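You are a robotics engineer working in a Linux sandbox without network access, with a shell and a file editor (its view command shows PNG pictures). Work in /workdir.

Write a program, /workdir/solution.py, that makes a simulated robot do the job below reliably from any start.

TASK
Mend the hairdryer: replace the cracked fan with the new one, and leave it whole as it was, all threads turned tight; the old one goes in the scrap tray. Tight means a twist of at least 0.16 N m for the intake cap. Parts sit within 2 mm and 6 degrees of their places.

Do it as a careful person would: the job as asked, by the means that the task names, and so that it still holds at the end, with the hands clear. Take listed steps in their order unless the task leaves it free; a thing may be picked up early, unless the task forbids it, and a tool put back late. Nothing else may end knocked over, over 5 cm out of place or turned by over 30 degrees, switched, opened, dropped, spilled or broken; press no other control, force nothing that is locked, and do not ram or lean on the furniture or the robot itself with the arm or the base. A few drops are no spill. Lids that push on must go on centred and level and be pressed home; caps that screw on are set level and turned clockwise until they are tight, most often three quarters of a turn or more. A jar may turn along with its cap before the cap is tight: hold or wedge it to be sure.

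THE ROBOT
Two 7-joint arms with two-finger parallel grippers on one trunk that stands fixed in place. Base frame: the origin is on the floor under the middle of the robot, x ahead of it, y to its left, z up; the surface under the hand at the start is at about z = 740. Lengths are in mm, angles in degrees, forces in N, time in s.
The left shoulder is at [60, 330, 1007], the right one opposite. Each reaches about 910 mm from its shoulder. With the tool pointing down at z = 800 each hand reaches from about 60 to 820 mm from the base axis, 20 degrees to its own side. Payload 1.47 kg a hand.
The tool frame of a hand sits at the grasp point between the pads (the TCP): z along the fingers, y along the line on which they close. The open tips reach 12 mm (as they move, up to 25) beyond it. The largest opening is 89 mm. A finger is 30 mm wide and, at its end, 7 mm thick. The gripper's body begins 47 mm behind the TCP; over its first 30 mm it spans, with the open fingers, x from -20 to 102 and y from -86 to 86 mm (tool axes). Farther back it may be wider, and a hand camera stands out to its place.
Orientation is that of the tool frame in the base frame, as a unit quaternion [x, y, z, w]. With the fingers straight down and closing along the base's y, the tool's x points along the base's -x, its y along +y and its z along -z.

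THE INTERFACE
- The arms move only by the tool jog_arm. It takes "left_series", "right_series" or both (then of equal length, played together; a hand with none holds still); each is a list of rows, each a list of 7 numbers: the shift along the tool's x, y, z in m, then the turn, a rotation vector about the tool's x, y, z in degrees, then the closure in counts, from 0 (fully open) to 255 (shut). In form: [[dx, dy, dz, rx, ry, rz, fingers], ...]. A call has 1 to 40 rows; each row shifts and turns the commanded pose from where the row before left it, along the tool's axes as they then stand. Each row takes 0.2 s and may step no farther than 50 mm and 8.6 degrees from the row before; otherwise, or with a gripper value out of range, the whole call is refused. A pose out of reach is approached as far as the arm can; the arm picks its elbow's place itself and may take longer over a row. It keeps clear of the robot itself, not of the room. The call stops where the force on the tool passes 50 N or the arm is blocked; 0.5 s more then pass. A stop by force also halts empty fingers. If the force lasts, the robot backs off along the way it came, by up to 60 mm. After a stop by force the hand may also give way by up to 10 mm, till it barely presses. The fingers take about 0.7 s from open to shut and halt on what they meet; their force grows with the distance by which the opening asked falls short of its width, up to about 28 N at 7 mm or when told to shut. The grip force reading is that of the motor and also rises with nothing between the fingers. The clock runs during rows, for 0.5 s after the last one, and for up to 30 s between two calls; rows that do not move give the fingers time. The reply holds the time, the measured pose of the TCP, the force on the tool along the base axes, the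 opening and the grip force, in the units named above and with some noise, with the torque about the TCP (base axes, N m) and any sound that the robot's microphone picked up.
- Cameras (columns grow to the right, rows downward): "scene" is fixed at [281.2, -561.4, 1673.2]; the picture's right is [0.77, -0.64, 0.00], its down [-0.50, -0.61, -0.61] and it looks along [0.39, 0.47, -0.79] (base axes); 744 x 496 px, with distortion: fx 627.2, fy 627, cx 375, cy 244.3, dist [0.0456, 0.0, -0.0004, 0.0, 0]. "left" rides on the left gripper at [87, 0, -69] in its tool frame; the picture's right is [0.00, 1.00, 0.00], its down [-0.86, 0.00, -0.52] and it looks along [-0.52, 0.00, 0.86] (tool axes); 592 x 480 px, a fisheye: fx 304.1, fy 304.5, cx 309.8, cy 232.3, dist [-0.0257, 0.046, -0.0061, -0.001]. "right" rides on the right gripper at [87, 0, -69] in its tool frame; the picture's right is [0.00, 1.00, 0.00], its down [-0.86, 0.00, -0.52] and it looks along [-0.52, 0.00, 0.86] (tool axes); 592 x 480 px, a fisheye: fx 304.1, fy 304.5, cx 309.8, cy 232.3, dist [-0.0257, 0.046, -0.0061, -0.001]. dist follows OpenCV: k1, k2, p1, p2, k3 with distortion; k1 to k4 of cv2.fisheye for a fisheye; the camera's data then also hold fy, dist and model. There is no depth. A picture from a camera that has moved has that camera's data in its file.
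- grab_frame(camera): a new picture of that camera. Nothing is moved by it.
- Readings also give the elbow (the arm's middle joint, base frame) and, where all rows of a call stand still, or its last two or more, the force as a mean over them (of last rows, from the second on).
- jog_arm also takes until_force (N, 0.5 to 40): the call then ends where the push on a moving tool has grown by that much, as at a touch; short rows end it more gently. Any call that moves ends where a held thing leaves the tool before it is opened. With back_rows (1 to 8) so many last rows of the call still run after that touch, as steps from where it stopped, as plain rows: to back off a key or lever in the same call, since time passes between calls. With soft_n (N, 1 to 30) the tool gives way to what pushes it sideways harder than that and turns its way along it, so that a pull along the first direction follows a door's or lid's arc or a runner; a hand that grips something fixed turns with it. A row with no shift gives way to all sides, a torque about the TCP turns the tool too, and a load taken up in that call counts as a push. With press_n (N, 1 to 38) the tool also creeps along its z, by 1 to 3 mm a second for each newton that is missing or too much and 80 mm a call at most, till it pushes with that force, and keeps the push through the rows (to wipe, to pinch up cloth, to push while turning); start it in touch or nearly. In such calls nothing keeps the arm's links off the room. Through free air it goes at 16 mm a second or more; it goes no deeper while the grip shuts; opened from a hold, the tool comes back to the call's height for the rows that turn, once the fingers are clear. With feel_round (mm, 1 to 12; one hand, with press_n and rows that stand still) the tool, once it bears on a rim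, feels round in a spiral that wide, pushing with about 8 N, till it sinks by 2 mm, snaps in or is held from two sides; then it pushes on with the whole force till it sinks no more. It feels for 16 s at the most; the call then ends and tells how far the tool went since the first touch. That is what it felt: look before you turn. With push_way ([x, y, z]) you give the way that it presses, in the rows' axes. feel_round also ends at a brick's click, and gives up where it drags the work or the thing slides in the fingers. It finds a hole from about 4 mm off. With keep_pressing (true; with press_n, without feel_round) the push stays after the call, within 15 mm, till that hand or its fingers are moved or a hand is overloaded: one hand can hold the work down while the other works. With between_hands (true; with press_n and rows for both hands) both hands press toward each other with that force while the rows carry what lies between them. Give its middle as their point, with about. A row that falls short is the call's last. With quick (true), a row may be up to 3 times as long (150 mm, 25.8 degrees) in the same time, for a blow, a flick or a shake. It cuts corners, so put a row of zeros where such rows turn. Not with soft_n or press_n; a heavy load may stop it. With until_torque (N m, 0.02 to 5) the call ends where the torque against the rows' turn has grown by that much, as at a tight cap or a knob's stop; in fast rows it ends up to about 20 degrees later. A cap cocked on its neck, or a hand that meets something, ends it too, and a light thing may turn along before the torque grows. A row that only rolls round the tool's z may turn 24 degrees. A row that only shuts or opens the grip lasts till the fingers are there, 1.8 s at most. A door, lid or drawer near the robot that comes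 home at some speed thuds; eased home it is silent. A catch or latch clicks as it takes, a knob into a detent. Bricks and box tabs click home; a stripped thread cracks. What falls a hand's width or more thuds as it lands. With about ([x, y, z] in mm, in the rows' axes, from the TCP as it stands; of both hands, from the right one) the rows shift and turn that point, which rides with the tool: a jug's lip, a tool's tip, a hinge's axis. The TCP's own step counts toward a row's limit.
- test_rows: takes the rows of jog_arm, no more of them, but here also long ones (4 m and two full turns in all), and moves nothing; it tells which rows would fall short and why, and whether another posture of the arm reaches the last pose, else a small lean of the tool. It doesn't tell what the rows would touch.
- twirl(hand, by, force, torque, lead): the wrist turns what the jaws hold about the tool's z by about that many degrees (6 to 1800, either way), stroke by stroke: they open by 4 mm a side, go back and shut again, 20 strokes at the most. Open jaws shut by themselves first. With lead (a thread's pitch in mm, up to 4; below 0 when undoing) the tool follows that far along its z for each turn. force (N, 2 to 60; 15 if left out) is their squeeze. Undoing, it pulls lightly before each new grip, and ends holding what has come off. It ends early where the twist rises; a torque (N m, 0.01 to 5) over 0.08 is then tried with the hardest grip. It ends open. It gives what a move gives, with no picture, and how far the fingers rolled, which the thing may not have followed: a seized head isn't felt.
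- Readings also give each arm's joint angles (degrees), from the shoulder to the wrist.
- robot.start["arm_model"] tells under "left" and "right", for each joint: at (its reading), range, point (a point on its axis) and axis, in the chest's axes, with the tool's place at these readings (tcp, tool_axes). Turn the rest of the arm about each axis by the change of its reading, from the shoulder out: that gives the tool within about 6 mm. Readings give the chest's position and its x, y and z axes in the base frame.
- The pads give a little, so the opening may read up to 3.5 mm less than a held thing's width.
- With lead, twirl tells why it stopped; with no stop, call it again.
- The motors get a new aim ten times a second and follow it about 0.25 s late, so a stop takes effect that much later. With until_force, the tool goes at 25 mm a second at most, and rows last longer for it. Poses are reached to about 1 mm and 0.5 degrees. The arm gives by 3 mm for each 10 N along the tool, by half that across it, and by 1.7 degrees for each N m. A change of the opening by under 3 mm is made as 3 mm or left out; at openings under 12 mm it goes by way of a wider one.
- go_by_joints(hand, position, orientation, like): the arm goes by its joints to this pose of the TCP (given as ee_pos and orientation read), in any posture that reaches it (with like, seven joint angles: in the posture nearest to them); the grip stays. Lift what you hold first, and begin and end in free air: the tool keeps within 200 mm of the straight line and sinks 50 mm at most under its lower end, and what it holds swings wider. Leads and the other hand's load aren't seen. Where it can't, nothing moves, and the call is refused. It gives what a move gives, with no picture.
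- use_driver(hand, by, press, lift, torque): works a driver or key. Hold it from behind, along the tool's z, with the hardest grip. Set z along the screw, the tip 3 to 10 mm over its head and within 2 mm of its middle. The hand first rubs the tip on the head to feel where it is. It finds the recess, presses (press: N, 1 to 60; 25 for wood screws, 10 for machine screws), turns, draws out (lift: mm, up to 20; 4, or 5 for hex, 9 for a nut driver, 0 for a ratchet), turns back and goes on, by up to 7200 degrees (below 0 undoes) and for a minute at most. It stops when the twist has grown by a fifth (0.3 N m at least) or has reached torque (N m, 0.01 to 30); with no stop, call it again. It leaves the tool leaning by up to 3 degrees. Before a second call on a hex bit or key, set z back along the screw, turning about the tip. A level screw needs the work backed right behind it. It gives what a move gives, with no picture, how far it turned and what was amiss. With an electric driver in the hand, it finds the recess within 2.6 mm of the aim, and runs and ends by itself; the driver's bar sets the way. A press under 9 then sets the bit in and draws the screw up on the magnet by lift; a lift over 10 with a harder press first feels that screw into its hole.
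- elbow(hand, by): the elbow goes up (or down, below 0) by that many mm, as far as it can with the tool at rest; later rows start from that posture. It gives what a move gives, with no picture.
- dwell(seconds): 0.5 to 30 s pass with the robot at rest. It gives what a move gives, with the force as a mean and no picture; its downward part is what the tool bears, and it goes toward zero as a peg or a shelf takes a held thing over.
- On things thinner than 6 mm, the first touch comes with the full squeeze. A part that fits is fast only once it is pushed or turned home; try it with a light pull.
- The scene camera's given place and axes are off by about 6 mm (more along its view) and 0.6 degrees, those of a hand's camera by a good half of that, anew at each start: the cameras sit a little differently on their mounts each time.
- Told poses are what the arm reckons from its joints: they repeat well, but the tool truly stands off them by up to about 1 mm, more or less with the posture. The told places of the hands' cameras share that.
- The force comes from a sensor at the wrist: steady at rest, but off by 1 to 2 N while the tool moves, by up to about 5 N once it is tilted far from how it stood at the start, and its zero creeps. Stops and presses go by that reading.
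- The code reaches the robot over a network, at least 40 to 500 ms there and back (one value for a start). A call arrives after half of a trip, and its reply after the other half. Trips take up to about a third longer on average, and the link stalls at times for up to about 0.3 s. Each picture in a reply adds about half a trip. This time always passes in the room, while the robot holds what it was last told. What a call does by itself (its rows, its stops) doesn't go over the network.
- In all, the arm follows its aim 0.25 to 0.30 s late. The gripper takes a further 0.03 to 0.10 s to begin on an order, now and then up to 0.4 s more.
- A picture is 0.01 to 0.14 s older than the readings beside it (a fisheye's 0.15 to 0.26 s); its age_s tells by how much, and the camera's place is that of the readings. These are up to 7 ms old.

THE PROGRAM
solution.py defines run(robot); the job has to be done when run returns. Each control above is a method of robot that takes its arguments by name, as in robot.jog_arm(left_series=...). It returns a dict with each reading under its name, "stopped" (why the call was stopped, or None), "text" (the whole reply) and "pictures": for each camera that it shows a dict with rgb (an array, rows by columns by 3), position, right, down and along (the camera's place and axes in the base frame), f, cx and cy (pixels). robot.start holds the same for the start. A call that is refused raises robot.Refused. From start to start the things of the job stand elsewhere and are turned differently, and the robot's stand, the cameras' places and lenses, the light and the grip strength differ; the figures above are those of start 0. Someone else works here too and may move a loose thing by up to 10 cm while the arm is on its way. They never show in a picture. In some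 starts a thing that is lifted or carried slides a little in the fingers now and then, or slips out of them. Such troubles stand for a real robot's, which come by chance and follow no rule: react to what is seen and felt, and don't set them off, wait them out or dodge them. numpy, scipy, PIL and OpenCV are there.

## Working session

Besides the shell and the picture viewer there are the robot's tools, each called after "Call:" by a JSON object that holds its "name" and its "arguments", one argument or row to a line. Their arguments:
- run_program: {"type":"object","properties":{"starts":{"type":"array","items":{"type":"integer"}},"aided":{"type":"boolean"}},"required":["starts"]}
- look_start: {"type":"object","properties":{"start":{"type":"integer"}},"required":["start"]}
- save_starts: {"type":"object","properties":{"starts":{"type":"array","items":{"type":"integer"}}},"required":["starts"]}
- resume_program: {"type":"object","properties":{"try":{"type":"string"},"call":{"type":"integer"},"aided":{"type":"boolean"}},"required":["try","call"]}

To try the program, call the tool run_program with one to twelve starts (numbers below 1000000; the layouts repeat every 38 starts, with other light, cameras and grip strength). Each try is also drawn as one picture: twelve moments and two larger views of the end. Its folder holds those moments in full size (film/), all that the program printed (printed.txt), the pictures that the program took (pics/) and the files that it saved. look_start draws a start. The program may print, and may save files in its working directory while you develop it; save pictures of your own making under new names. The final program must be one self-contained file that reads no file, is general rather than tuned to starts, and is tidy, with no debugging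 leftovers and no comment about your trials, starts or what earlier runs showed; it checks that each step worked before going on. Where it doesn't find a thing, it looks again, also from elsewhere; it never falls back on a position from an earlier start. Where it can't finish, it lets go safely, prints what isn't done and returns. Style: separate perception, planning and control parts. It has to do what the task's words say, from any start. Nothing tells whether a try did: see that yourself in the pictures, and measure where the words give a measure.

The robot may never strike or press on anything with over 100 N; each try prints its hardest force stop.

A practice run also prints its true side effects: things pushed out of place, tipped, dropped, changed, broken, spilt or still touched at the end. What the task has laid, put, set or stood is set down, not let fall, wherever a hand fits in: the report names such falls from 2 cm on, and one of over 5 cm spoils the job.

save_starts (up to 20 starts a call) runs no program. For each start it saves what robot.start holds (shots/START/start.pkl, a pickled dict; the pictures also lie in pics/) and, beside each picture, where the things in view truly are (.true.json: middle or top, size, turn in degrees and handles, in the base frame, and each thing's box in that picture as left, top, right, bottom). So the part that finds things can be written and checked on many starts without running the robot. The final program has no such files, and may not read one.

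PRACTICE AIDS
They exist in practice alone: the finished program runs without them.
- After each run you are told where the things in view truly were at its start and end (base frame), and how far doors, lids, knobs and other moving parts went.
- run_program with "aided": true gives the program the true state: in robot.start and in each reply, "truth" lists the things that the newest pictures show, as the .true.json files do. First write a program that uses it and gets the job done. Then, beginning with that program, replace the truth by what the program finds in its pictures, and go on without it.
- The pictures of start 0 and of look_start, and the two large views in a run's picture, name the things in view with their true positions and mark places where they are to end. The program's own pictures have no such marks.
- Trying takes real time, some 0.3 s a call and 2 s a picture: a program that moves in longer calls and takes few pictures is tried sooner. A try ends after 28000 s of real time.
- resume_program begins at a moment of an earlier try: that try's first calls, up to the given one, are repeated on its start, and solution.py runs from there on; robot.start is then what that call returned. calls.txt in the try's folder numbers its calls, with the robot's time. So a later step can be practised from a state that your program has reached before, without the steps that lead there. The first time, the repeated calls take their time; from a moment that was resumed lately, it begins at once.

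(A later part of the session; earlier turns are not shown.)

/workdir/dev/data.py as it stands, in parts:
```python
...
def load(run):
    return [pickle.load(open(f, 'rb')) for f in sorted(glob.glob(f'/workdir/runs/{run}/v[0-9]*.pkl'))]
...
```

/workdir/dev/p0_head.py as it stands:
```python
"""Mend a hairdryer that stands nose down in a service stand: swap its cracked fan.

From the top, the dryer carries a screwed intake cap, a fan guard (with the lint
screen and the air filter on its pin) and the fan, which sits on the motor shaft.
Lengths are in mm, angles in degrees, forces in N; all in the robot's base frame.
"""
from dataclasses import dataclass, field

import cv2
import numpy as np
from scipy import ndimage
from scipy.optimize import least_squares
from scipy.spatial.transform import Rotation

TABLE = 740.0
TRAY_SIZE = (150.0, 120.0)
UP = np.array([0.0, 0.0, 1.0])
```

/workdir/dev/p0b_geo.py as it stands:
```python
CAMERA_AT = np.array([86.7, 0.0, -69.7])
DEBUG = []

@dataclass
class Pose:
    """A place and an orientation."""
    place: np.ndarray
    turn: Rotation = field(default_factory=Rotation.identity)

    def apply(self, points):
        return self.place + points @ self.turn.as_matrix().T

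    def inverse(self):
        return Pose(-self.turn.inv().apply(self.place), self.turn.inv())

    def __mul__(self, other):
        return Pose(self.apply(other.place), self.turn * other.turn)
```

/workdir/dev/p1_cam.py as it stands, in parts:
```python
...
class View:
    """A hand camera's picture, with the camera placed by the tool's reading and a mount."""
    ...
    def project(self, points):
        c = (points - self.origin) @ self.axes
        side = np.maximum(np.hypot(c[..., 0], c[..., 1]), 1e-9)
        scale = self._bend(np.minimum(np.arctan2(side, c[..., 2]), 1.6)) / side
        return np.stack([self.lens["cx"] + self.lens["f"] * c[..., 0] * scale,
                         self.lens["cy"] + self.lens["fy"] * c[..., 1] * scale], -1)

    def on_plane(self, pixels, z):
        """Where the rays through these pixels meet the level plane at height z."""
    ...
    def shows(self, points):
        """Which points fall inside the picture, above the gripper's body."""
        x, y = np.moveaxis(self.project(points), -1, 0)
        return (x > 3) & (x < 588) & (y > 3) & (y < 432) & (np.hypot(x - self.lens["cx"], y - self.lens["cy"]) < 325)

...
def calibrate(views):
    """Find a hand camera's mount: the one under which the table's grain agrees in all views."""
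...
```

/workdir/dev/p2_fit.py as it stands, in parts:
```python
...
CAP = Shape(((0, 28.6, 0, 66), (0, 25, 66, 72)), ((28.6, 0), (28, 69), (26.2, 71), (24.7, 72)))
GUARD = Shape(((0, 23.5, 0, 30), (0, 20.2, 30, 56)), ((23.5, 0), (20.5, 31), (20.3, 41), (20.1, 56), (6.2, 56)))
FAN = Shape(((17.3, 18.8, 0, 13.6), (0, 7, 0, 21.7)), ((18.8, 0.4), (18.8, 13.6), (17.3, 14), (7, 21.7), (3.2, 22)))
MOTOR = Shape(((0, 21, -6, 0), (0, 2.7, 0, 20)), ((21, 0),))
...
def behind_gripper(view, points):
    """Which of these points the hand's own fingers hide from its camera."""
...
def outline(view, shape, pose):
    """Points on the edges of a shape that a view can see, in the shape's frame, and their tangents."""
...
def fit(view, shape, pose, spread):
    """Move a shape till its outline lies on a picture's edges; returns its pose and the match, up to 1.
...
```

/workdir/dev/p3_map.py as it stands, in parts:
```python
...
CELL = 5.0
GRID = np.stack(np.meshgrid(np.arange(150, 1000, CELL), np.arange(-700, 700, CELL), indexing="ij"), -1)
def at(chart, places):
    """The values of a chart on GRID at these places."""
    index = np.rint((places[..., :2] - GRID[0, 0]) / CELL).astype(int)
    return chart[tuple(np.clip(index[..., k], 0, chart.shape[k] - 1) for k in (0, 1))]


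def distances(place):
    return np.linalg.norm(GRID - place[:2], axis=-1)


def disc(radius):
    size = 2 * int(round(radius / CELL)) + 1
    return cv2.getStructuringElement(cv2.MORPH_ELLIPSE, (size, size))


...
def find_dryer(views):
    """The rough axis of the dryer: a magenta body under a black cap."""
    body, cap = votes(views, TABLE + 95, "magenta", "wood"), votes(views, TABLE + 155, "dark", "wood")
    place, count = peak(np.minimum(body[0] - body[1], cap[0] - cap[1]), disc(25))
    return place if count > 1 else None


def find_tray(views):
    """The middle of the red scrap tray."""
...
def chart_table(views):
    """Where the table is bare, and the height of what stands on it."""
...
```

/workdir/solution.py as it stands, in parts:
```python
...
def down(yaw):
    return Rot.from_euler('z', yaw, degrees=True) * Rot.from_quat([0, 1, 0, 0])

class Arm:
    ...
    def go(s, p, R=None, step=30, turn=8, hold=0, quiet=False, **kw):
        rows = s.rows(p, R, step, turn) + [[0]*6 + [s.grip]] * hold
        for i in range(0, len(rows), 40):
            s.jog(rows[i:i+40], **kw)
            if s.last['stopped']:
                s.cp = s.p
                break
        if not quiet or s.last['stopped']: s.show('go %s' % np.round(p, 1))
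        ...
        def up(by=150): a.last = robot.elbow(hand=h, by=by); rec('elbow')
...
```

```bash
cd /workdir/dev; ls; cat e13.py | head -60; grep -n "broad" p3_map.py
```

```text
data.py
e1.py
e10.py
e11.py
e12.py
e13.py
e2.py
e3.py
e4.py
e5.py
e6.py
e7.py
e8.py
e9.py
lib.py
mont.py
mounts.pkl
p0_head.py
p0b_geo.py
p1_cam.py
p2_fit.py
p3_map.py
t1.py
t10.py
t11.py
t12.py
t2.py
t3.py
t4.py
t5.py
t6.py
t7.py
t8.py
t9.py
vm.py
xlib.py
z1.py
SH = {'left': np.array([60., 330, 1007]), 'right': np.array([60., -330, 1007])}
def run(robot):
    for h, s in (('left', 1), ('right', -1)):
        a = Arm(robot, h); a.show = lambda tag: None
        def rec(tag):
            e = np.array(a.last[h + '_elbow']) - SH[h]; d = a.p - SH[h]; n = np.array([-d[1], d[0]]) / np.hypot(*d[:2])
            print(h[0], tag, 'side', round(e[:2] @ n * s), 'up', round(e[2]), 'j', np.round(a.last[h + '_joint angles']).astype(int), 'err', (a.p - a.cp).round(1), a.last['t'], a.last['stopped'] or '')
        def up(by=150): a.last = robot.elbow(hand=h, by=by); rec('elbow')
        rec('start'); up()
        a.go([420, s * 250, 1000], down(s * 25)); rec('go'); up()
        a.go([570, s * 150, 1000], down(s * 20)); rec('go')
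        for k in range(2):
            a.jog([[0, 0, 0, 0, 0, -s * 20, 0]] * 4); a.cR = a.cR * Rot.from_euler('z', -s * 80, degrees=True); rec('roll80')
        up()
        a.go([480, s * 200, 1040], down(s * 100)); rec('go+roll')
        a.go([350, s * 330, 1050], down(s * 40)); rec('home'); up()
74:    # What hides a broad stretch of the table is the instruction card, which leans back from its foot.
75:    broad = ndimage.binary_erosion(~bare, disc(90), border_value=1) & (GRID[..., 0] > 600)
76:    broad = ndimage.binary_dilation(broad, disc(10), iterations=11, mask=~bare)
77:    lean = cv2.dilate(np.cumsum(broad, axis=0).astype(np.float32), np.ones((1, 11))) * CELL * 2.2
```

```bash
cd /workdir/dev; cat > p2b_parts.py <<'EOF'


@dataclass(eq=False)
class Part:
    name: str
    shape: Shape
    colour: str
    grip: float         # the TCP's height over its foot when it is held
    seat: float         # its foot's height in its place on the dryer
    entry: float        # its foot's height when it just clears what is under it there
    pose: Pose = None   # of its foot; None while it is hidden, held or lost

    @property
    def width(self):
        return 2 * max(solid[1] for solid in self.shape.solids)

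    @property
    def height(self):
        return max(solid[3] for solid in self.shape.solids)


def recognise(view, part, guess, spread):
    """Fit a part near a guess: its pose and match if both outline and colour agree, else None and 0."""
    pose, match = fit(view, part.shape, guess, spread)
    if match < 0.26:
        return None, 0.0
    corners = np.rint(view.project(pose.apply(outline(view, part.shape, pose)[0]))).astype(np.int32)
    inside = cv2.fillConvexPoly(np.zeros(view.rgb.shape[:2], np.uint8), cv2.convexHull(corners), 1) > 0
    return (pose, match) if view.masks[part.colour][inside].mean() > 0.25 else (None, 0.0)


def blobs(view, part):
    """Rough places of the patches that have a part's colour and about its size."""
    mask = cv2.morphologyEx(view.masks[part.colour].astype(np.uint8), cv2.MORPH_CLOSE, np.ones((5, 5)))
    for contour in cv2.findContours(mask, cv2.RETR_LIST, cv2.CHAIN_APPROX_SIMPLE)[0]:
        moments = cv2.moments(cv2.convexHull(contour))
        if moments["m00"] > 60:
            pixel = np.array([moments["m10"], moments["m01"]]) / moments["m00"]
            place = view.on_plane(pixel, TABLE + 0.7 * part.height)
            area = moments["m00"] * (np.linalg.norm(place - view.origin) / view.lens["f"]) ** 2
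            if 0.2 < area / part.width ** 2 < 3 and view.shows(place) and not behind_gripper(view, place):
                yield place
EOF
cat > p4_plan.py <<'EOF'


class Bench:
    """What is known of the table: its fixed things, the tray and the parts."""

    def __init__(self, views, axis, tray, parts):
        self.bare, self.fixed = chart_table(views)
        self.axis, self.tray, self.parts = axis, tray, parts
        self.fixed[distances(axis) < 34] = TABLE + 160

    def floor(self, place):
        """The height of the table, or of the tray's floor or the stand's plate, at a place."""
        return TABLE + (4 if np.linalg.norm(place[:2] - self.tray) < 60 or not at(self.bare, place) else 0)

    def erase(self, part):
        """Take a loose part out of the chart of fixed things."""
        under = (distances(part.pose.place) < part.width / 2 + 14) & (self.fixed < TABLE + 50)
        self.bare[under], self.fixed[under] = True, TABLE

    def on_dryer(self, part):
        return part.pose.place[2] > TABLE + 100

    def search(self, view, part):
        """The best match for a part that stands anywhere in a view: its pose, or None, and the match."""
        others = [other.pose.place for other in self.parts if other is not part and other.pose]
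        found = [(None, 0.0)]
        for place in blobs(view, part):
            if 250 < place[0] < 900 and abs(place[1]) < 600 and at(self.fixed, place) < TABLE + 130 \
                    and all(np.linalg.norm(place[:2] - other[:2]) > 25 for other in others):
                spread = 0.18 * part.width
                found.append(recognise(view, part, Pose(np.r_[place[:2], self.floor(place)]), [spread, spread, 0, 0, 0]))
        return max(found, key=lambda item: item[1])

    def heights(self, margin=0, without=None):
        """The chart of everything, each thing widened by a margin."""
        chart = self.fixed.copy()
        rim = distances(self.tray)
        chart[(rim > 55) & (rim < 97)] = np.maximum(chart[(rim > 55) & (rim < 97)], TABLE + 28)
        chart[rim <= 55] = TABLE + 4
        for part in self.parts:
            if part.pose and part is not without:
                ends = part.pose.apply(np.outer([0, 0.5, 1], UP * part.height))
                under = np.min([distances(end) for end in ends], axis=0) < part.width / 2 + 2
                top = ends[:, 2].max() + part.width / 2 * np.sin(np.radians(part.pose.tilt))
                chart[under] = np.maximum(chart[under], top)
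        return cv2.dilate(chart, disc(margin))


# ---------------------------------------------------------------------------
# Planning: stances, free spots and routes
# ---------------------------------------------------------------------------

SIDE = {"left": 1, "right": -1}
DOWN = Rotation.from_quat([0, 1, 0, 0])
EASY_ROLL = 45


@dataclass
class Stance:
    """A tool pose, with a yaw that counts whole turns so that the wrist stays within its range."""
    place: np.ndarray
    yaw: float
    lean: Rotation = field(default_factory=Rotation.identity)

    @property
    def pose(self):
        return Pose(self.place, Rotation.from_euler("z", self.yaw, degrees=True) * DOWN * self.lean)

    def shifted(self, by):
        return Stance(self.place + by, self.yaw, self.lean)

    def at_height(self, z):
        return self.shifted(UP * (z - self.place[2]))

    def toward(self, other, share):
        lean = self.lean * Rotation.from_rotvec((self.lean.inv() * other.lean).as_rotvec() * share)
        return Stance(self.place + (other.place - self.place) * share, self.yaw + (other.yaw - self.yaw) * share, lean)

    def steps_to(self, other, step):
        turn = abs(other.yaw - self.yaw) + np.degrees((self.lean.inv() * other.lean).magnitude())
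        count = int(np.ceil(max(np.linalg.norm(other.place - self.place) / step, turn / 8)))
        return [self.toward(other, (k + 1) / count) for k in range(count)]


def shoulder(hand):
    return np.array([60.0, 330.0 * SIDE[hand], 1007.0])


def yaw_for(hand, place, roll):
    """The yaw at which the wrist is rolled this far from the line to the shoulder; it rolls from 25 to 335."""
    x, y = place[:2] - shoulder(hand)[:2]
    return np.degrees(np.arctan2(y, x)) + SIDE[hand] * roll


def upright(hand, place, roll=EASY_ROLL):
    return Stance(np.array(place, float), yaw_for(hand, np.array(place), roll))


def lookouts(hand):
    """Stances that overlook a hand's half of the table from several sides; it rests at the first."""
    return [upright(hand, (x, y * SIDE[hand], TABLE + z), roll) for x, y, z, roll in
            ((480, 420, 290, 45), (570, 260, 260, 35), (540, 120, 260, 115), (480, 190, 300, 185))]


def reaches(hand, stance):
    wrist = stance.pose.apply(-230 * UP) - shoulder(hand)
    return np.linalg.norm(wrist) < 708 and np.hypot(*wrist[:2]) > 270 and stance.place[1] * SIDE[hand] > -170


def hull(opening):
    """Points on the undersides of the fingers, the gripper, its camera and the wrist, in the tool's frame."""
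    half = opening / 2
    faces = [(-15, 15, half, half + 8, 24), (-15, 15, half, half + 18, 5), (-12, 12, half, half + 42, -25),
             (-24, 24, 0, 60, -47), (50, 104, 0, 20, -47), (-70, 50, 0, 45, -100), (-60, 60, 0, 60, -150)]
    spaced = lambda low, high: np.linspace(low, high, int((high - low) / 14) + 2)
    return np.array([(x, side * y, z) for x0, x1, y0, y1, z in faces
                     for x in spaced(x0, x1) for y in spaced(y0, y1) for side in (-1, 1)])


def clearance(chart, points, stance):
    """How far these points of the hand stay above a chart."""
    places = stance.pose.apply(points)
    return (places[:, 2] - at(chart, places)).min()


def roomiest(bench, hand, part, choices):
    """Of (stance, cost) choices for a hand round a part: the one with the most room for its cost, and its merit."""
    points = hull(part.width + 27)
    charts = {margin: bench.heights(margin, without=part) for margin in (0, 5, 10, 15, 20, 30)}
    best = None, -np.inf
    for stance, cost in choices:
        if reaches(hand, stance) and reaches(hand, stance.shifted(UP * (part.height + 45))):
            room = max((margin for margin, chart in charts.items() if clearance(chart, points, stance) > -0.5),
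                       default=-20 + 0.3 * clearance(charts[0], points, stance))
            best = max(best, (stance, room - cost), key=lambda item: item[1])
    return best


def plan_grasp(bench, hand, part):
    """The stance in which to take a loose part; the tool leans only for reach or room."""
    choices = []
    for tilt in (0, -12, 12, -24, 24):
        for roll in range(30, 335, 15):
            stance = upright(hand, part.pose.place, roll)
            stance.lean = Rotation.from_euler("y", tilt, degrees=True)
            tips = UP * (part.grip - 24 + 15 * abs(np.sin(np.radians(tilt))))
            choices.append((stance.shifted(tips - stance.pose.turn.apply(24 * UP)),
                            0.06 * abs(roll - EASY_ROLL) + (15 + abs(tilt) / 2 if tilt else 0)))
    return roomiest(bench, hand, part, choices)


def placing(hand, hold, foot, roll):
    """The stance that stands a held part upright with its foot at a place."""
    lean = Rotation.align_vectors([-UP], [hold.turn.apply(UP)])[0]
    stance = Stance(np.array(foot, float), yaw_for(hand, foot, roll), lean)
    return stance.shifted(-stance.pose.turn.apply(hold.place))


def plan_roll(bench, hand, part, hold, foot):
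    """The roll with which to set a held part down."""
    rolls = {roll: placing(hand, hold, foot, roll) for roll in range(30, 335, 15)}
    stance = roomiest(bench, hand, part, [(rolls[roll], 0.06 * abs(roll - EASY_ROLL)) for roll in rolls])[0]
    return next((roll for roll in rolls if rolls[roll] is stance), EASY_ROLL)


def plan_spot(bench, hands, near):
    """A place on the bare table, well clear of everything, that these hands reach."""
    room = ndimage.distance_transform_edt(bench.heights() <= TABLE) * CELL
    merit = np.minimum(room, 120) - 0.15 * distances(near)
    for hand in hands:
        reach = distances(shoulder(hand))
        merit[(reach < 420) | (reach > 665) | (GRID[..., 1] * SIDE[hand] < -130) | (np.abs(GRID[..., 1]) > 420)] = -np.inf
    return np.r_[GRID.reshape(-1, 2)[merit.argmax()], TABLE]


def plan_route(chart, points, start, goal, lowest):
    """Stances from start to goal that rise once, over all that is in the way, and come down again."""
    way = [start] + start.toward(start, 0).at_height(0).steps_to(goal.at_height(0), 25)
    need = np.array([max(stance.place[2] + 20 - clearance(chart, points, stance), lowest) for stance in way])
    need[0], need[-1] = max(need[0], start.place[2]), max(need[-1], goal.place[2])
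    need = ndimage.maximum_filter1d(np.minimum(np.maximum.accumulate(need), np.maximum.accumulate(need[::-1])[::-1]), 3)
    return [stance.at_height(z) for stance, z in zip(way, need)] + [goal]
EOF
sed -i 's/start.toward(start, 0).at_height(0)/start.at_height(0)/' p4_plan.py
cat > p5_arm.py <<'EOF'


# ---------------------------------------------------------------------------
# Control: one arm
# ---------------------------------------------------------------------------

class Mishap(Exception):
    """A step went wrong in a way that a new attempt may mend."""


class Stuck(Exception):
    """The job cannot go on."""


class Arm:
    def __init__(self, robot, hand):
        self.robot, self.hand = robot, hand
        self.reply = robot.start
        self.closure = 0
        self.mount = None
        self.load, self.hold = None, None   # the part in the fingers, and its pose in the tool's frame
        self.aim = self.stance()

    def reading(self, name):
        return self.reply[f"{self.hand}_{name}"]

    @property
    def pose(self):
        return Pose(np.array(self.reading("ee_pos"), float), Rotation.from_quat(self.reading("orientation")))

    def stance(self):
        """The measured pose, with the whole turns of its yaw taken from the wrist joint."""
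        pose = self.pose
        x, y, z, w = (pose.turn * DOWN.inv()).as_quat()
        wound = yaw_for(self.hand, pose.place, self.reading("joint angles")[6] + 180)
        stance = Stance(pose.place, wound + (np.degrees(2 * np.arctan2(z, w)) - wound + 180) % 360 - 180)
        stance.lean = stance.pose.turn.inv() * pose.turn
        return stance

    def call(self, control, **arguments):
        """Run a control; returns why it stopped, or an empty text."""
        try:
            self.reply = control(**arguments)
        except self.robot.Refused as refusal:
            raise Mishap(f"a move was refused: {refusal}") from refusal
        stopped = self.reply["stopped"] or ""
        TRACE(self, control, arguments)
        if stopped:
            self.aim = self.stance()
        if self.load and ("left the tool" in stopped or self.reading("opening") < self.load.width - 9):
            lost, self.load = self.load, None
            raise Mishap(f"the {lost.name} slipped out of the fingers")
        return stopped

    def jog(self, rows, **options):
        rows = [[*map(float, row), int(self.closure)] for row in rows]
        return self.call(self.robot.jog_arm, **{f"{self.hand}_series": rows}, **options)

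    def follow(self, way, step, **options):
        """Move through these stances and come to rest; returns why the arm stopped short, if it did."""
        stances = [self.aim]
        for stance in way:
            stances += stances[-1].steps_to(stance, step)
        stances += [stances[-1]] * 2
        for first in range(0, len(stances) - 1, 40):
            batch = stances[first:first + 41]
            moves = [a.pose.inverse() * b.pose for a, b in zip(batch, batch[1:])]
            self.aim = batch[-1]
            stopped = self.jog([np.r_[m.place / 1000, m.turn.as_rotvec(degrees=True)] for m in moves], **options)
            if stopped:
                return stopped
        short = np.linalg.norm(self.pose.place - self.aim.place)
        self.aim = self.aim.toward(self.stance(), 0.5 if short < 3 else 1)
        if short > 10:
            raise Mishap(f"the {self.hand} hand fell {short:.0f} mm short")
        return ""

    def move(self, *way, step=25):
        stopped = self.follow(way, step)
        if stopped:
            raise Mishap(stopped)

    def feel(self, stance, force):
        """Move slowly till the tool meets this force; tells whether it did."""
        return bool(self.follow([stance], 2.5, until_force=force))

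    def press_home(self):
        """Feel round with a light push till the held part finds its way down."""
        self.jog(np.zeros((3, 6)), press_n=6, feel_round=4)
        self.aim = self.stance()

    def twirl(self, **arguments):
        stopped = self.call(self.robot.twirl, hand=self.hand, force=30, **arguments)
        self.aim = self.stance()
        return stopped

    def open(self, width):
        self.load = None
        self.closure = int(np.clip((88.8 - width) / 0.348, 0, 255))
        self.jog(np.zeros((1, 6)))

    def shut(self):
        self.closure = 255
        self.jog(np.zeros((1, 6)))

    def tuck_elbow(self):
        """Raise the elbow if it has swung out sideways."""
        upper, whole = (point - shoulder(self.hand) for point in (np.array(self.reading("elbow")), self.pose.place))
        if abs(upper[0] * whole[1] - upper[1] * whole[0]) > 70 * np.hypot(*whole[:2]):
            self.call(self.robot.elbow, hand=self.hand, by=150)
            self.aim = self.stance()

    def sweep(self, way):
        """A long move, in stretches, with the elbow kept up."""
        for first in range(0, len(way), 9):
            self.tuck_elbow()
            self.move(*way[first:first + 9])

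    def look(self):
        picture = self.robot.grab_frame(camera=self.hand)["pictures"][self.hand]
        SAVE(self, picture)
        return View(picture, self.pose, self.reading("opening"), self.mount)
EOF
cat > p6_job.py <<'EOF'


# ---------------------------------------------------------------------------
# Control: the job
# ---------------------------------------------------------------------------

class Repair:
    def __init__(self, robot):
        self.robot = robot
        self.arms = {hand: Arm(robot, hand) for hand in SIDE}
        self.cap = Part("intake cap", CAP, "dark", 55, TABLE + 125, TABLE + 190)
        self.guard = Part("fan guard", GUARD, "blue", 26, TABLE + 134, TABLE + 161)
        self.old_fan = Part("cracked fan", FAN, "dark", 26, TABLE + 139, TABLE + 159)
        self.new_fan = Part("new fan", FAN, "orange", 26, TABLE + 139, TABLE + 159)
        self.bench = None
        self.fitter = None   # the hand that works at the dryer
        self.busy = None     # the arm that is away from its rest

    def steps(self):
        return [("find the dryer, the tray and the new fan", self.survey),
                ("unscrew the intake cap", lambda: self.transfer(self.cap, [self.fitter], self.park)),
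                ("lift off the guard with its filters", lambda: self.transfer(self.guard, [self.fitter], self.park)),
                ("put the cracked fan in the scrap tray", self.scrap_old_fan),
                ("fit the new fan", lambda: self.transfer(self.new_fan, [self.fitter], self.refit)),
                ("refit the guard with its filters", lambda: self.transfer(self.guard, [self.fitter], self.refit)),
                ("screw the intake cap on tight", lambda: self.transfer(self.cap, [self.fitter], self.refit))]

    # Getting about

    def use(self, hand):
        """Bring a hand into play, after the other has gone to its rest."""
        if self.busy and self.busy.hand != hand:
            self.travel(self.busy, lookouts(self.busy.hand)[0])
        self.busy = self.arms[hand]
        return self.busy

    def travel(self, arm, goal):
        """Go to a stance over all that is in the way: high with an empty hand, low with a part."""
        points = hull(arm.reading("opening"))
        if arm.load:
            angle = np.radians(np.arange(0, 360, 45))
            foot = arm.load.width / 2 * np.c_[np.cos(angle), np.sin(angle), 0 * angle]
            points = np.vstack([points, arm.hold.apply(foot)])
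        lowest = TABLE if arm.load else max(TABLE + 130, min(arm.aim.place[2], TABLE + 220))
        if np.linalg.norm((goal.place - arm.aim.place)[:2]) < 8 and abs(goal.yaw - arm.aim.yaw) < 10:
            arm.move(goal)
        else:
            arm.sweep(plan_route(self.bench.heights(30), points, arm.aim, goal, lowest))

    # Looking

    def survey(self):
        """Overlook the table with both hands, calibrate their cameras and chart what is there."""
        for arm in self.arms.values():
            arm.sweep(arm.aim.steps_to(lookouts(arm.hand)[0], 30))
        views = []
        for shift in ((0, 0, 0), (-30, 30, 30)):
            for arm in self.arms.values():
                stances = [stance.shifted(shift) for stance in lookouts(arm.hand)]
                own = []
                for stance in stances:
                    arm.sweep(arm.aim.steps_to(stance, 30))
                    own.append(arm.look())
                arm.sweep(arm.aim.steps_to(stances[0], 30))
                mount = calibrate(own)
                if mount is not None:
                    arm.mount = mount
                    views += own
            axis, tray = find_dryer(views), find_tray(views)
            if axis is not None and tray is not None and all(arm.mount is not None for arm in self.arms.values()):
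                break
        else:
            raise Stuck("the dryer, the tray or the table's grain can't be made out")
        self.bench = Bench(views, axis, tray, [self.cap, self.guard, self.old_fan, self.new_fan])
        self.fitter = min(SIDE, key=lambda hand: np.linalg.norm(axis - shoulder(hand)[:2]) - 8 * SIDE[hand])
        for part in (self.cap, self.guard, self.old_fan):
            part.pose = Pose(np.r_[axis, part.seat])
        found = max((self.bench.search(view, self.new_fan) for view in views), key=lambda item: item[1])[0]
        self.new_fan.pose = found or self.hunt(self.new_fan)
        self.new_fan.pose.place[2] = TABLE
        self.bench.erase(self.new_fan)

    def hunt(self, part):
        """Look for a part from where the hand is, then from all lookouts of both hands."""
        first = self.busy.hand if self.busy else self.fitter
        vantages = [(first, self.arms[first].aim)]
        vantages += [(hand, stance) for hand in sorted(SIDE, key=lambda hand: hand != first) for stance in lookouts(hand)[::-1]]
        for hand, stance in vantages:
            arm = self.use(hand)
            self.travel(arm, stance)
            view = arm.look()
            pose = self.bench.search(view, part)[0] or self.seen_on_dryer(view, part)
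            if pose:
                return pose
        raise Stuck(f"the {part.name} is nowhere to be seen")

    def seen_on_dryer(self, view, part):
        """The pose of a part that sits on the dryer, home or not; None if it isn't there."""
        guesses = [Pose(np.r_[self.bench.axis, z]) for z in np.arange(part.seat, part.entry + 5, 10)]
        found = [recognise(view, part, guess, [1.5, 1.5, 4, 3, 3]) for guess in guesses]
        return max(found, key=lambda item: item[1])[0]

    def check_hold(self, arm):
        """Measure how the held part lies in the fingers; returns the view."""
        view = arm.look()
        pose = recognise(view, arm.load, arm.pose * arm.hold, [2.5, 0.7, 4, 1, 3])[0] \
            or recognise(view, arm.load, arm.pose * arm.hold * Pose(-6 * UP), [5, 1, 5, 2, 8])[0]
        if not pose:
            raise Mishap(f"the {arm.load.name} doesn't show in the fingers")
        hold = arm.pose.inverse() * pose
        if (arm.hold.inverse() * hold).tilt < 2:
            pose = fit(view, arm.load.shape, arm.pose * Pose(hold.place, arm.hold.turn), [1, 0.5, 1, 0, 0])[0]
        arm.hold = arm.pose.inverse() * pose
        LOG("hold", arm.load.name, arm.hold.place.round(1), round(Pose(0, arm.hold.turn * DOWN).tilt, 1))
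        return view

    # Taking parts

    def take(self, part, hands):
        """Take a part with one of these hands if that can be done, else with the other."""
        if self.bench.on_dryer(part):
            above = np.r_[self.bench.axis, part.entry + part.grip + 30]
            hand = next((hand for hand in hands if reaches(hand, upright(hand, above))), self.fitter)
            self.take_off(self.use(hand), part)
        else:
            plans = {hand: plan_grasp(self.bench, hand, part) for hand in SIDE}
            hand = max(SIDE, key=lambda hand: plans[hand][1] + 14 * (hand in hands))
            if plans[hand][0] is None:
                raise Stuck(f"the {part.name} is out of reach")
            LOG("grasp", part.name, hand, part.pose.place.round(1), "yaw", round(plans[hand][0].yaw), "merit", round(plans[hand][1], 1))
            self.pick_up(self.use(hand), part, plans[hand][0])

    def grip(self, arm, part):
        arm.shut()
        if abs(arm.reading("opening") - part.width) > 5:
            raise Mishap(f"the fingers didn't close on the {part.name}")
        self.note_hold(arm, part)

    def note_hold(self, arm, part):
        """Enter a part as held: the fingers have centred it between them."""
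        foot = arm.pose.inverse().apply(part.pose.place) * [1, 0, 1]
        arm.load, arm.hold = part, Pose(foot, arm.aim.lean.inv() * DOWN)
        part.pose = None

    def pick_up(self, arm, part, grasp):
        """Come down on a loose part in stages, making sure at each that it is still there."""
        arm.open(part.width + 27)
        over = part.height - part.grip + 24
        self.travel(arm, grasp.shifted(UP * (over + 50)))
        for lift in (over + 7, 0, None):
            pose = recognise(arm.look(), part, part.pose, [4, 4, 0, 0, 0])[0]
            if not pose or np.linalg.norm(pose.place - part.pose.place) > (8 if lift else 4):
                raise Mishap(f"the {part.name} has moved")
            grasp, part.pose = grasp.shifted(pose.place - part.pose.place), pose
            if lift:
                arm.move(grasp.shifted(UP * lift), step=15)
            elif lift == 0 and arm.feel(grasp, 6) and arm.pose.place[2] > grasp.place[2] + 5:
                raise Mishap(f"the fingers met something beside the {part.name}")
        self.grip(arm, part)
        arm.move(arm.aim.shifted(UP * 30), step=10)
        self.check_hold(arm)

    def take_off(self, arm, part):
        """Draw a part straight up off the dryer; the cap is unscrewed first."""
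        arm.open(part.width + 27)
        self.travel(arm, upright(arm.hand, np.r_[self.bench.axis, part.pose.place[2] + part.height + 50]))
        pose = recognise(arm.look(), part, part.pose, [5, 5, 0, 0, 0])[0]
        if not pose:
            raise Mishap(f"the {part.name} doesn't show on the dryer")
        part.pose = pose
        self.bench.axis = pose.place[:2]
        grasp = upright(arm.hand, pose.place + UP * part.grip)
        arm.move(grasp.shifted(UP * (part.height - part.grip + 30)), step=15)
        if arm.feel(grasp, 6) and arm.pose.place[2] > grasp.place[2] + 4:
            raise Mishap(f"the fingers met something beside the {part.name}")
        self.grip(arm, part)
        if part is self.cap:
            self.unscrew(arm)
        if arm.feel(arm.aim.at_height(part.entry + part.grip + 14), 15):
            arm.open(part.width + 27)
            raise Mishap(f"the {part.name} is caught")
        self.check_hold(arm)

    def unscrew(self, arm):
        arm.load = None
        if not any("come off" in arm.twirl(by=-900, lead=-3) for _ in range(3)):
            raise Mishap("the cap didn't come off its thread")
        self.cap.pose = Pose(arm.pose.place - UP * self.cap.grip)
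        self.note_hold(arm, self.cap)

    # Putting parts

    def set_down(self, arm, foot, roll):
        """Stand the held part on a floor, by touch, and let go."""
        part = arm.load
        arm.move(placing(arm.hand, arm.hold, foot + UP * 12, roll), step=15)
        if not arm.feel(placing(arm.hand, arm.hold, foot - UP * 10, roll), 3):
            raise Mishap(f"the {part.name} met no floor")
        pose = arm.pose * arm.hold
        LOG("set down", part.name, pose.place.round(1))
        if pose.place[2] > foot[2] + 6:
            raise Mishap(f"something is in the way under the {part.name}")
        arm.open(part.width + 22)
        part.pose = Pose(np.r_[pose.place[:2], foot[2]])
        arm.move(arm.aim.shifted(UP * (part.height - part.grip + 65)), step=15)
        part.pose = recognise(arm.look(), part, part.pose, [3, 3, 0, 0, 0])[0]
        if not part.pose:
            raise Mishap(f"the {part.name} doesn't stand where it was put")

    def stand_aside(self, arm, hands, near):
        foot = plan_spot(self.bench, hands, near)
        roll = plan_roll(self.bench, arm.hand, arm.load, arm.hold, foot)
        self.travel(arm, placing(arm.hand, arm.hold, foot + UP * 30, roll))
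        self.check_hold(arm)
        self.set_down(arm, foot, roll)

    def park(self, arm):
        self.stand_aside(arm, [arm.hand], self.bench.axis + [-80, 170 * SIDE[arm.hand]])

    def scrap_old_fan(self):
        hands = [hand for hand in SIDE if reaches(hand, upright(hand, np.r_[self.bench.tray, TABLE + 120]))]
        if not hands:
            raise Stuck("the scrap tray is out of reach")
        self.transfer(self.old_fan, hands, self.scrap)

    def scrap(self, arm):
        """Set the held part down in the tray, once the tray is seen to be under it."""
        for _ in range(3):
            foot = np.r_[self.bench.tray, TABLE + 4]
            roll = plan_roll(self.bench, arm.hand, arm.load, arm.hold, foot)
            self.travel(arm, placing(arm.hand, arm.hold, foot + UP * 55, roll))
            tray = find_tray([self.check_hold(arm)])
            if tray is None:
                arm.move(arm.aim.shifted(UP * 130))
                tray = find_tray([arm.look()])
            if tray is None:
                raise Stuck("the scrap tray is nowhere to be seen")
            self.bench.tray = tray
            if np.linalg.norm(tray - foot[:2]) < 20 and arm.aim.place[2] < TABLE + 150:
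                return self.set_down(arm, foot, roll)
        raise Mishap("the scrap tray doesn't stay in place")

    def refit(self, arm):
        """Lower the held part into its place on the dryer, and check that it sits there."""
        part = arm.load
        stance = lambda z: placing(arm.hand, arm.hold, np.r_[self.bench.axis, z], EASY_ROLL)
        self.travel(arm, stance(part.entry + (28 if part is self.new_fan else 16)))
        view = self.check_hold(arm)
        if part is self.new_fan:
            motor, match = fit(view, MOTOR, Pose(np.r_[self.bench.axis, part.seat - 0.5]), [1.5, 1.5, 0, 0, 0])
            LOG("motor", motor.place.round(1), self.bench.axis.round(1), round(match, 2))
            if match > 0.2:
                self.bench.axis = motor.place[:2]
        arm.move(stance(part.entry + 5), step=8)
        self.check_hold(arm)
        arm.move(stance(part.entry + 3))
        rest = part.seat + (6 if part is self.cap else 0)
        proud = lambda: (arm.pose * arm.hold).place[2] - rest
        arm.feel(stance(rest - 10), 4)
        LOG("touch", part.name, round(proud(), 1))
        for _ in range(2):
            if proud() > 2.5:
                arm.press_home()
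                LOG("pressed", part.name, round(proud(), 1))
        if proud() > 2.5:
            self.check_hold(arm)
        if proud() > 2.5:
            raise Mishap(f"the {part.name} stopped {proud():.0f} mm short of its place")
        part.pose = Pose(np.r_[self.bench.axis, rest])
        if part is self.cap:
            self.screw_on(arm)
        arm.open(part.width + 27)
        arm.move(arm.aim.at_height(part.seat + part.height + 45), step=15)
        arm.move(upright(arm.hand, arm.aim.place))
        pose = recognise(arm.look(), part, Pose(np.r_[self.bench.axis, part.seat]), [1.5, 1.5, 3, 2, 2])[0]
        LOG("seated", part.name, pose and ((pose.place - np.r_[self.bench.axis, part.seat]).round(1), round(pose.tilt, 1)))
        if not pose or abs(pose.place[2] - part.seat) > 2.5 or pose.tilt > 5:
            raise Mishap(f"the {part.name} doesn't sit home")
        part.pose = Pose(np.r_[self.bench.axis, part.seat])

    def screw_on(self, arm):
        """Run the cap down its thread, then turn it slowly till the wrist reads the twist wanted."""
        arm.load = None
        for _ in range(3):
            arm.twirl(by=900, lead=3, torque=0.25)
            arm.open(self.cap.width + 27)
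            arm.move(upright(arm.hand, np.r_[self.bench.axis, self.cap.seat + self.cap.grip], 90))
            arm.shut()
            slack = arm.reading("moment")[2]
            arm.follow([Stance(arm.aim.place, arm.aim.yaw - angle) for angle in range(1, 37)], 5, until_torque=0.3)
            twist = arm.reading("moment")[2] - slack
            LOG("twist", round(twist, 2), round(slack, 2))
            if abs(twist) > 0.22:
                return
        raise Mishap("the cap doesn't get tight")

    # Seeing a step through

    def transfer(self, part, hands, deliver):
        """Take a part and deliver it with one of these hands, by way of the table if another had to take it."""
        for _ in range(10):
            try:
                if not part.pose and not any(arm.load for arm in self.arms.values()):
                    part.pose = self.hunt(part)
                if part.pose:
                    self.take(part, hands)
                arm = self.busy
                leaning = deliver == self.refit and Pose(UP, arm.hold.turn * DOWN).tilt > 8
                if arm.hand in hands and not leaning:
                    return deliver(arm)
                self.stand_aside(arm, {arm.hand, hands[0]}, arm.pose.place)
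            except Mishap as mishap:
                print(f"Trying again: {mishap}.")
                self.draw_back(part)
        raise Stuck(f"the {part.name} couldn't be handled")

    def draw_back(self, part):
        """After a mishap: rise clear and let things come to rest. A part that isn't held counts as lost."""
        arm = self.busy
        with suppress(Mishap):
            if not arm.load:
                arm.open(part.width + 27)
            near_dryer = np.linalg.norm(arm.aim.place[:2] - self.bench.axis) < 40
            height = part.entry + part.grip + 25 if near_dryer else TABLE + (110 if arm.load else 200)
            arm.move(arm.aim.at_height(max(height, arm.aim.place[2])), step=15)
            arm.call(self.robot.dwell, seconds=1.5)
        part.pose = None

    def withdraw(self):
        """Stand anything still held on the table, and take the hands away."""
        arm = self.busy
        if arm and arm.load:
            with suppress(Mishap):
                self.park(arm)
        if arm:
            with suppress(Mishap):
                self.travel(arm, lookouts(arm.hand)[0])


def run(robot):
    repair = Repair(robot)
    steps = repair.steps()
    try:
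        while steps:
            steps[0][1]()
            LOG("DONE", steps[0][0])
            steps.pop(0)
        print("The new fan is in, the cap is tight and the cracked fan is in the scrap tray.")
    except (Stuck, Mishap) as trouble:
        print(f"Stopped: {trouble}. Not done: {'; '.join(name for name, _ in steps)}.")
    repair.withdraw()
EOF
python - <<'EOF'
s=open('p0b_geo.py').read()
s=s.replace('''    def __mul__(self, other):
        return Pose(self.apply(other.place), self.turn * other.turn)
''','''    def __mul__(self, other):
        return Pose(self.apply(other.place), self.turn * other.turn)

    @property
    def tilt(self):
        return np.degrees(np.arccos(np.clip(self.turn.apply(UP)[2], -1, 1)))
''')
open('p0b_geo.py','w').write(s)
s=open('p0_head.py').read()
s=s.replace('from dataclasses','from contextlib import suppress\nfrom dataclasses')
open('p0_head.py','w').write(s)
EOF
cat > dbg.py <<'EOF'

import pickle as _pk
_LOG = open('log.txt', 'w'); _N = [0, 0.0]
def LOG(*a): print('%6.1f' % _N[1], *a, file=_LOG); _LOG.flush()
def TRACE(arm, control, arguments):
    r = arm.reply; _N[1] = r['t']
    name = getattr(control, '__name__', '?')
    if r['stopped'] or name != 'jog_arm' or r.get('heard'):
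        LOG('   ', arm.hand[0], name, {k: v for k, v in arguments.items() if 'series' not in k and k != 'hand'}, arm.pose.place, 'o', arm.reading('opening'), 'F', arm.reading('wrist_force'), str(r['stopped'])[:110], r.get('heard', ''))
def SAVE(arm, picture):
    _N[0] += 1; LOG('    pic', _N[0], arm.hand[0], arm.pose.place.round())
    _pk.dump(dict(pic=picture, hand=arm.hand, p=arm.pose.place, q=arm.reading('orientation'), opening=arm.reading('opening'), mount=arm.mount, tag='', name=arm.load and arm.load.name), open('v%03d.pkl' % _N[0], 'wb'))
_print = print
def print(*a, **k):
    _print(*a, **k)
    if 'file' not in k: LOG('PRINT', *a)
EOF
cat > build.sh <<'EOF'
#!/bin/bash
# build.sh [final]
cd /workdir/dev
P="p0_head.py p0b_geo.py p1_cam.py p2_fit.py p2b_parts.py p3_map.py p4_plan.py p5_arm.py p6_job.py"
if [ "$1" = final ]; then cat $P | grep -v -E '^\s*(LOG|TRACE|SAVE)\(|DEBUG' > ../solution.py; else cat $P dbg.py $1 > ../solution.py; fi
python -m py_compile ../solution.py && wc -l ../solution.py
EOF
chmod +x build.sh; ./build.sh; df -h /workdir | tail -1
```

```text
1059 ../solution.py
/dev/vda        252G  3.0G   79G   4% /
```

Call:
{"name": "run_program", "arguments": {
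  "starts": [0,17]
}}

```text
start 0: the program ran to its end; ended at 1041 s after 279 calls; force stops 0; side effects: none; picture: runs/017_start0/film.png
truly, at the start (base frame, mm): new fan middle [567.0, 68.0, 751.0], turned 18.0 degrees; intake cap middle [655.0, -50.0, 901.0], turned -90.0 degrees; scrap top [675.0, -360.0, 744.0], turned -90.0 degrees; sediment cartridge middle [405.0, -50.0, 782.0], turned -101.0 degrees
truly, at the end (base frame, mm): new fan middle [655.0, -50.0, 890.0], turned 21.0 degrees; intake cap middle [655.0, -50.0, 901.0], turned -94.0 degrees; cracked fan middle [678.0, -361.0, 755.0], turned -104.0 degrees; scrap top [675.0, -360.0, 744.0], turned -90.0 degrees; scrap tray middle [675.0, -360.0, 754.0], turned -90.0 degrees
Trying again: the cap doesn't get tight.
Trying again: the cap doesn't get tight.
Trying again: the cap doesn't get tight.
The new fan is in, the cap is tight and the cracked fan is in the scrap tray.

start 17: the program ran to its end; ended at 448 s after 164 calls; force stops 0; side effects: none; picture: runs/017_start17/film.png
truly, at the start (base frame, mm): new fan middle [663.0, 261.0, 751.0], turned 1.0 degrees; intake cap middle [605.0, 50.0, 901.0], turned -90.0 degrees; scrap top [625.0, -260.0, 744.0], turned -90.0 degrees; sediment cartridge middle [355.0, 50.0, 782.0], turned -101.0 degrees
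truly, at the end (base frame, mm): intake cap middle [605.0, 50.0, 901.0], turned 94.0 degrees; cracked fan middle [625.0, -261.0, 755.0], turned -118.0 degrees; scrap top [625.0, -260.0, 744.0], turned -90.0 degrees; scrap tray middle [625.0, -260.0, 754.0], turned -90.0 degrees
The new fan is in, the cap is tight and the cracked fan is in the scrap tray.
```

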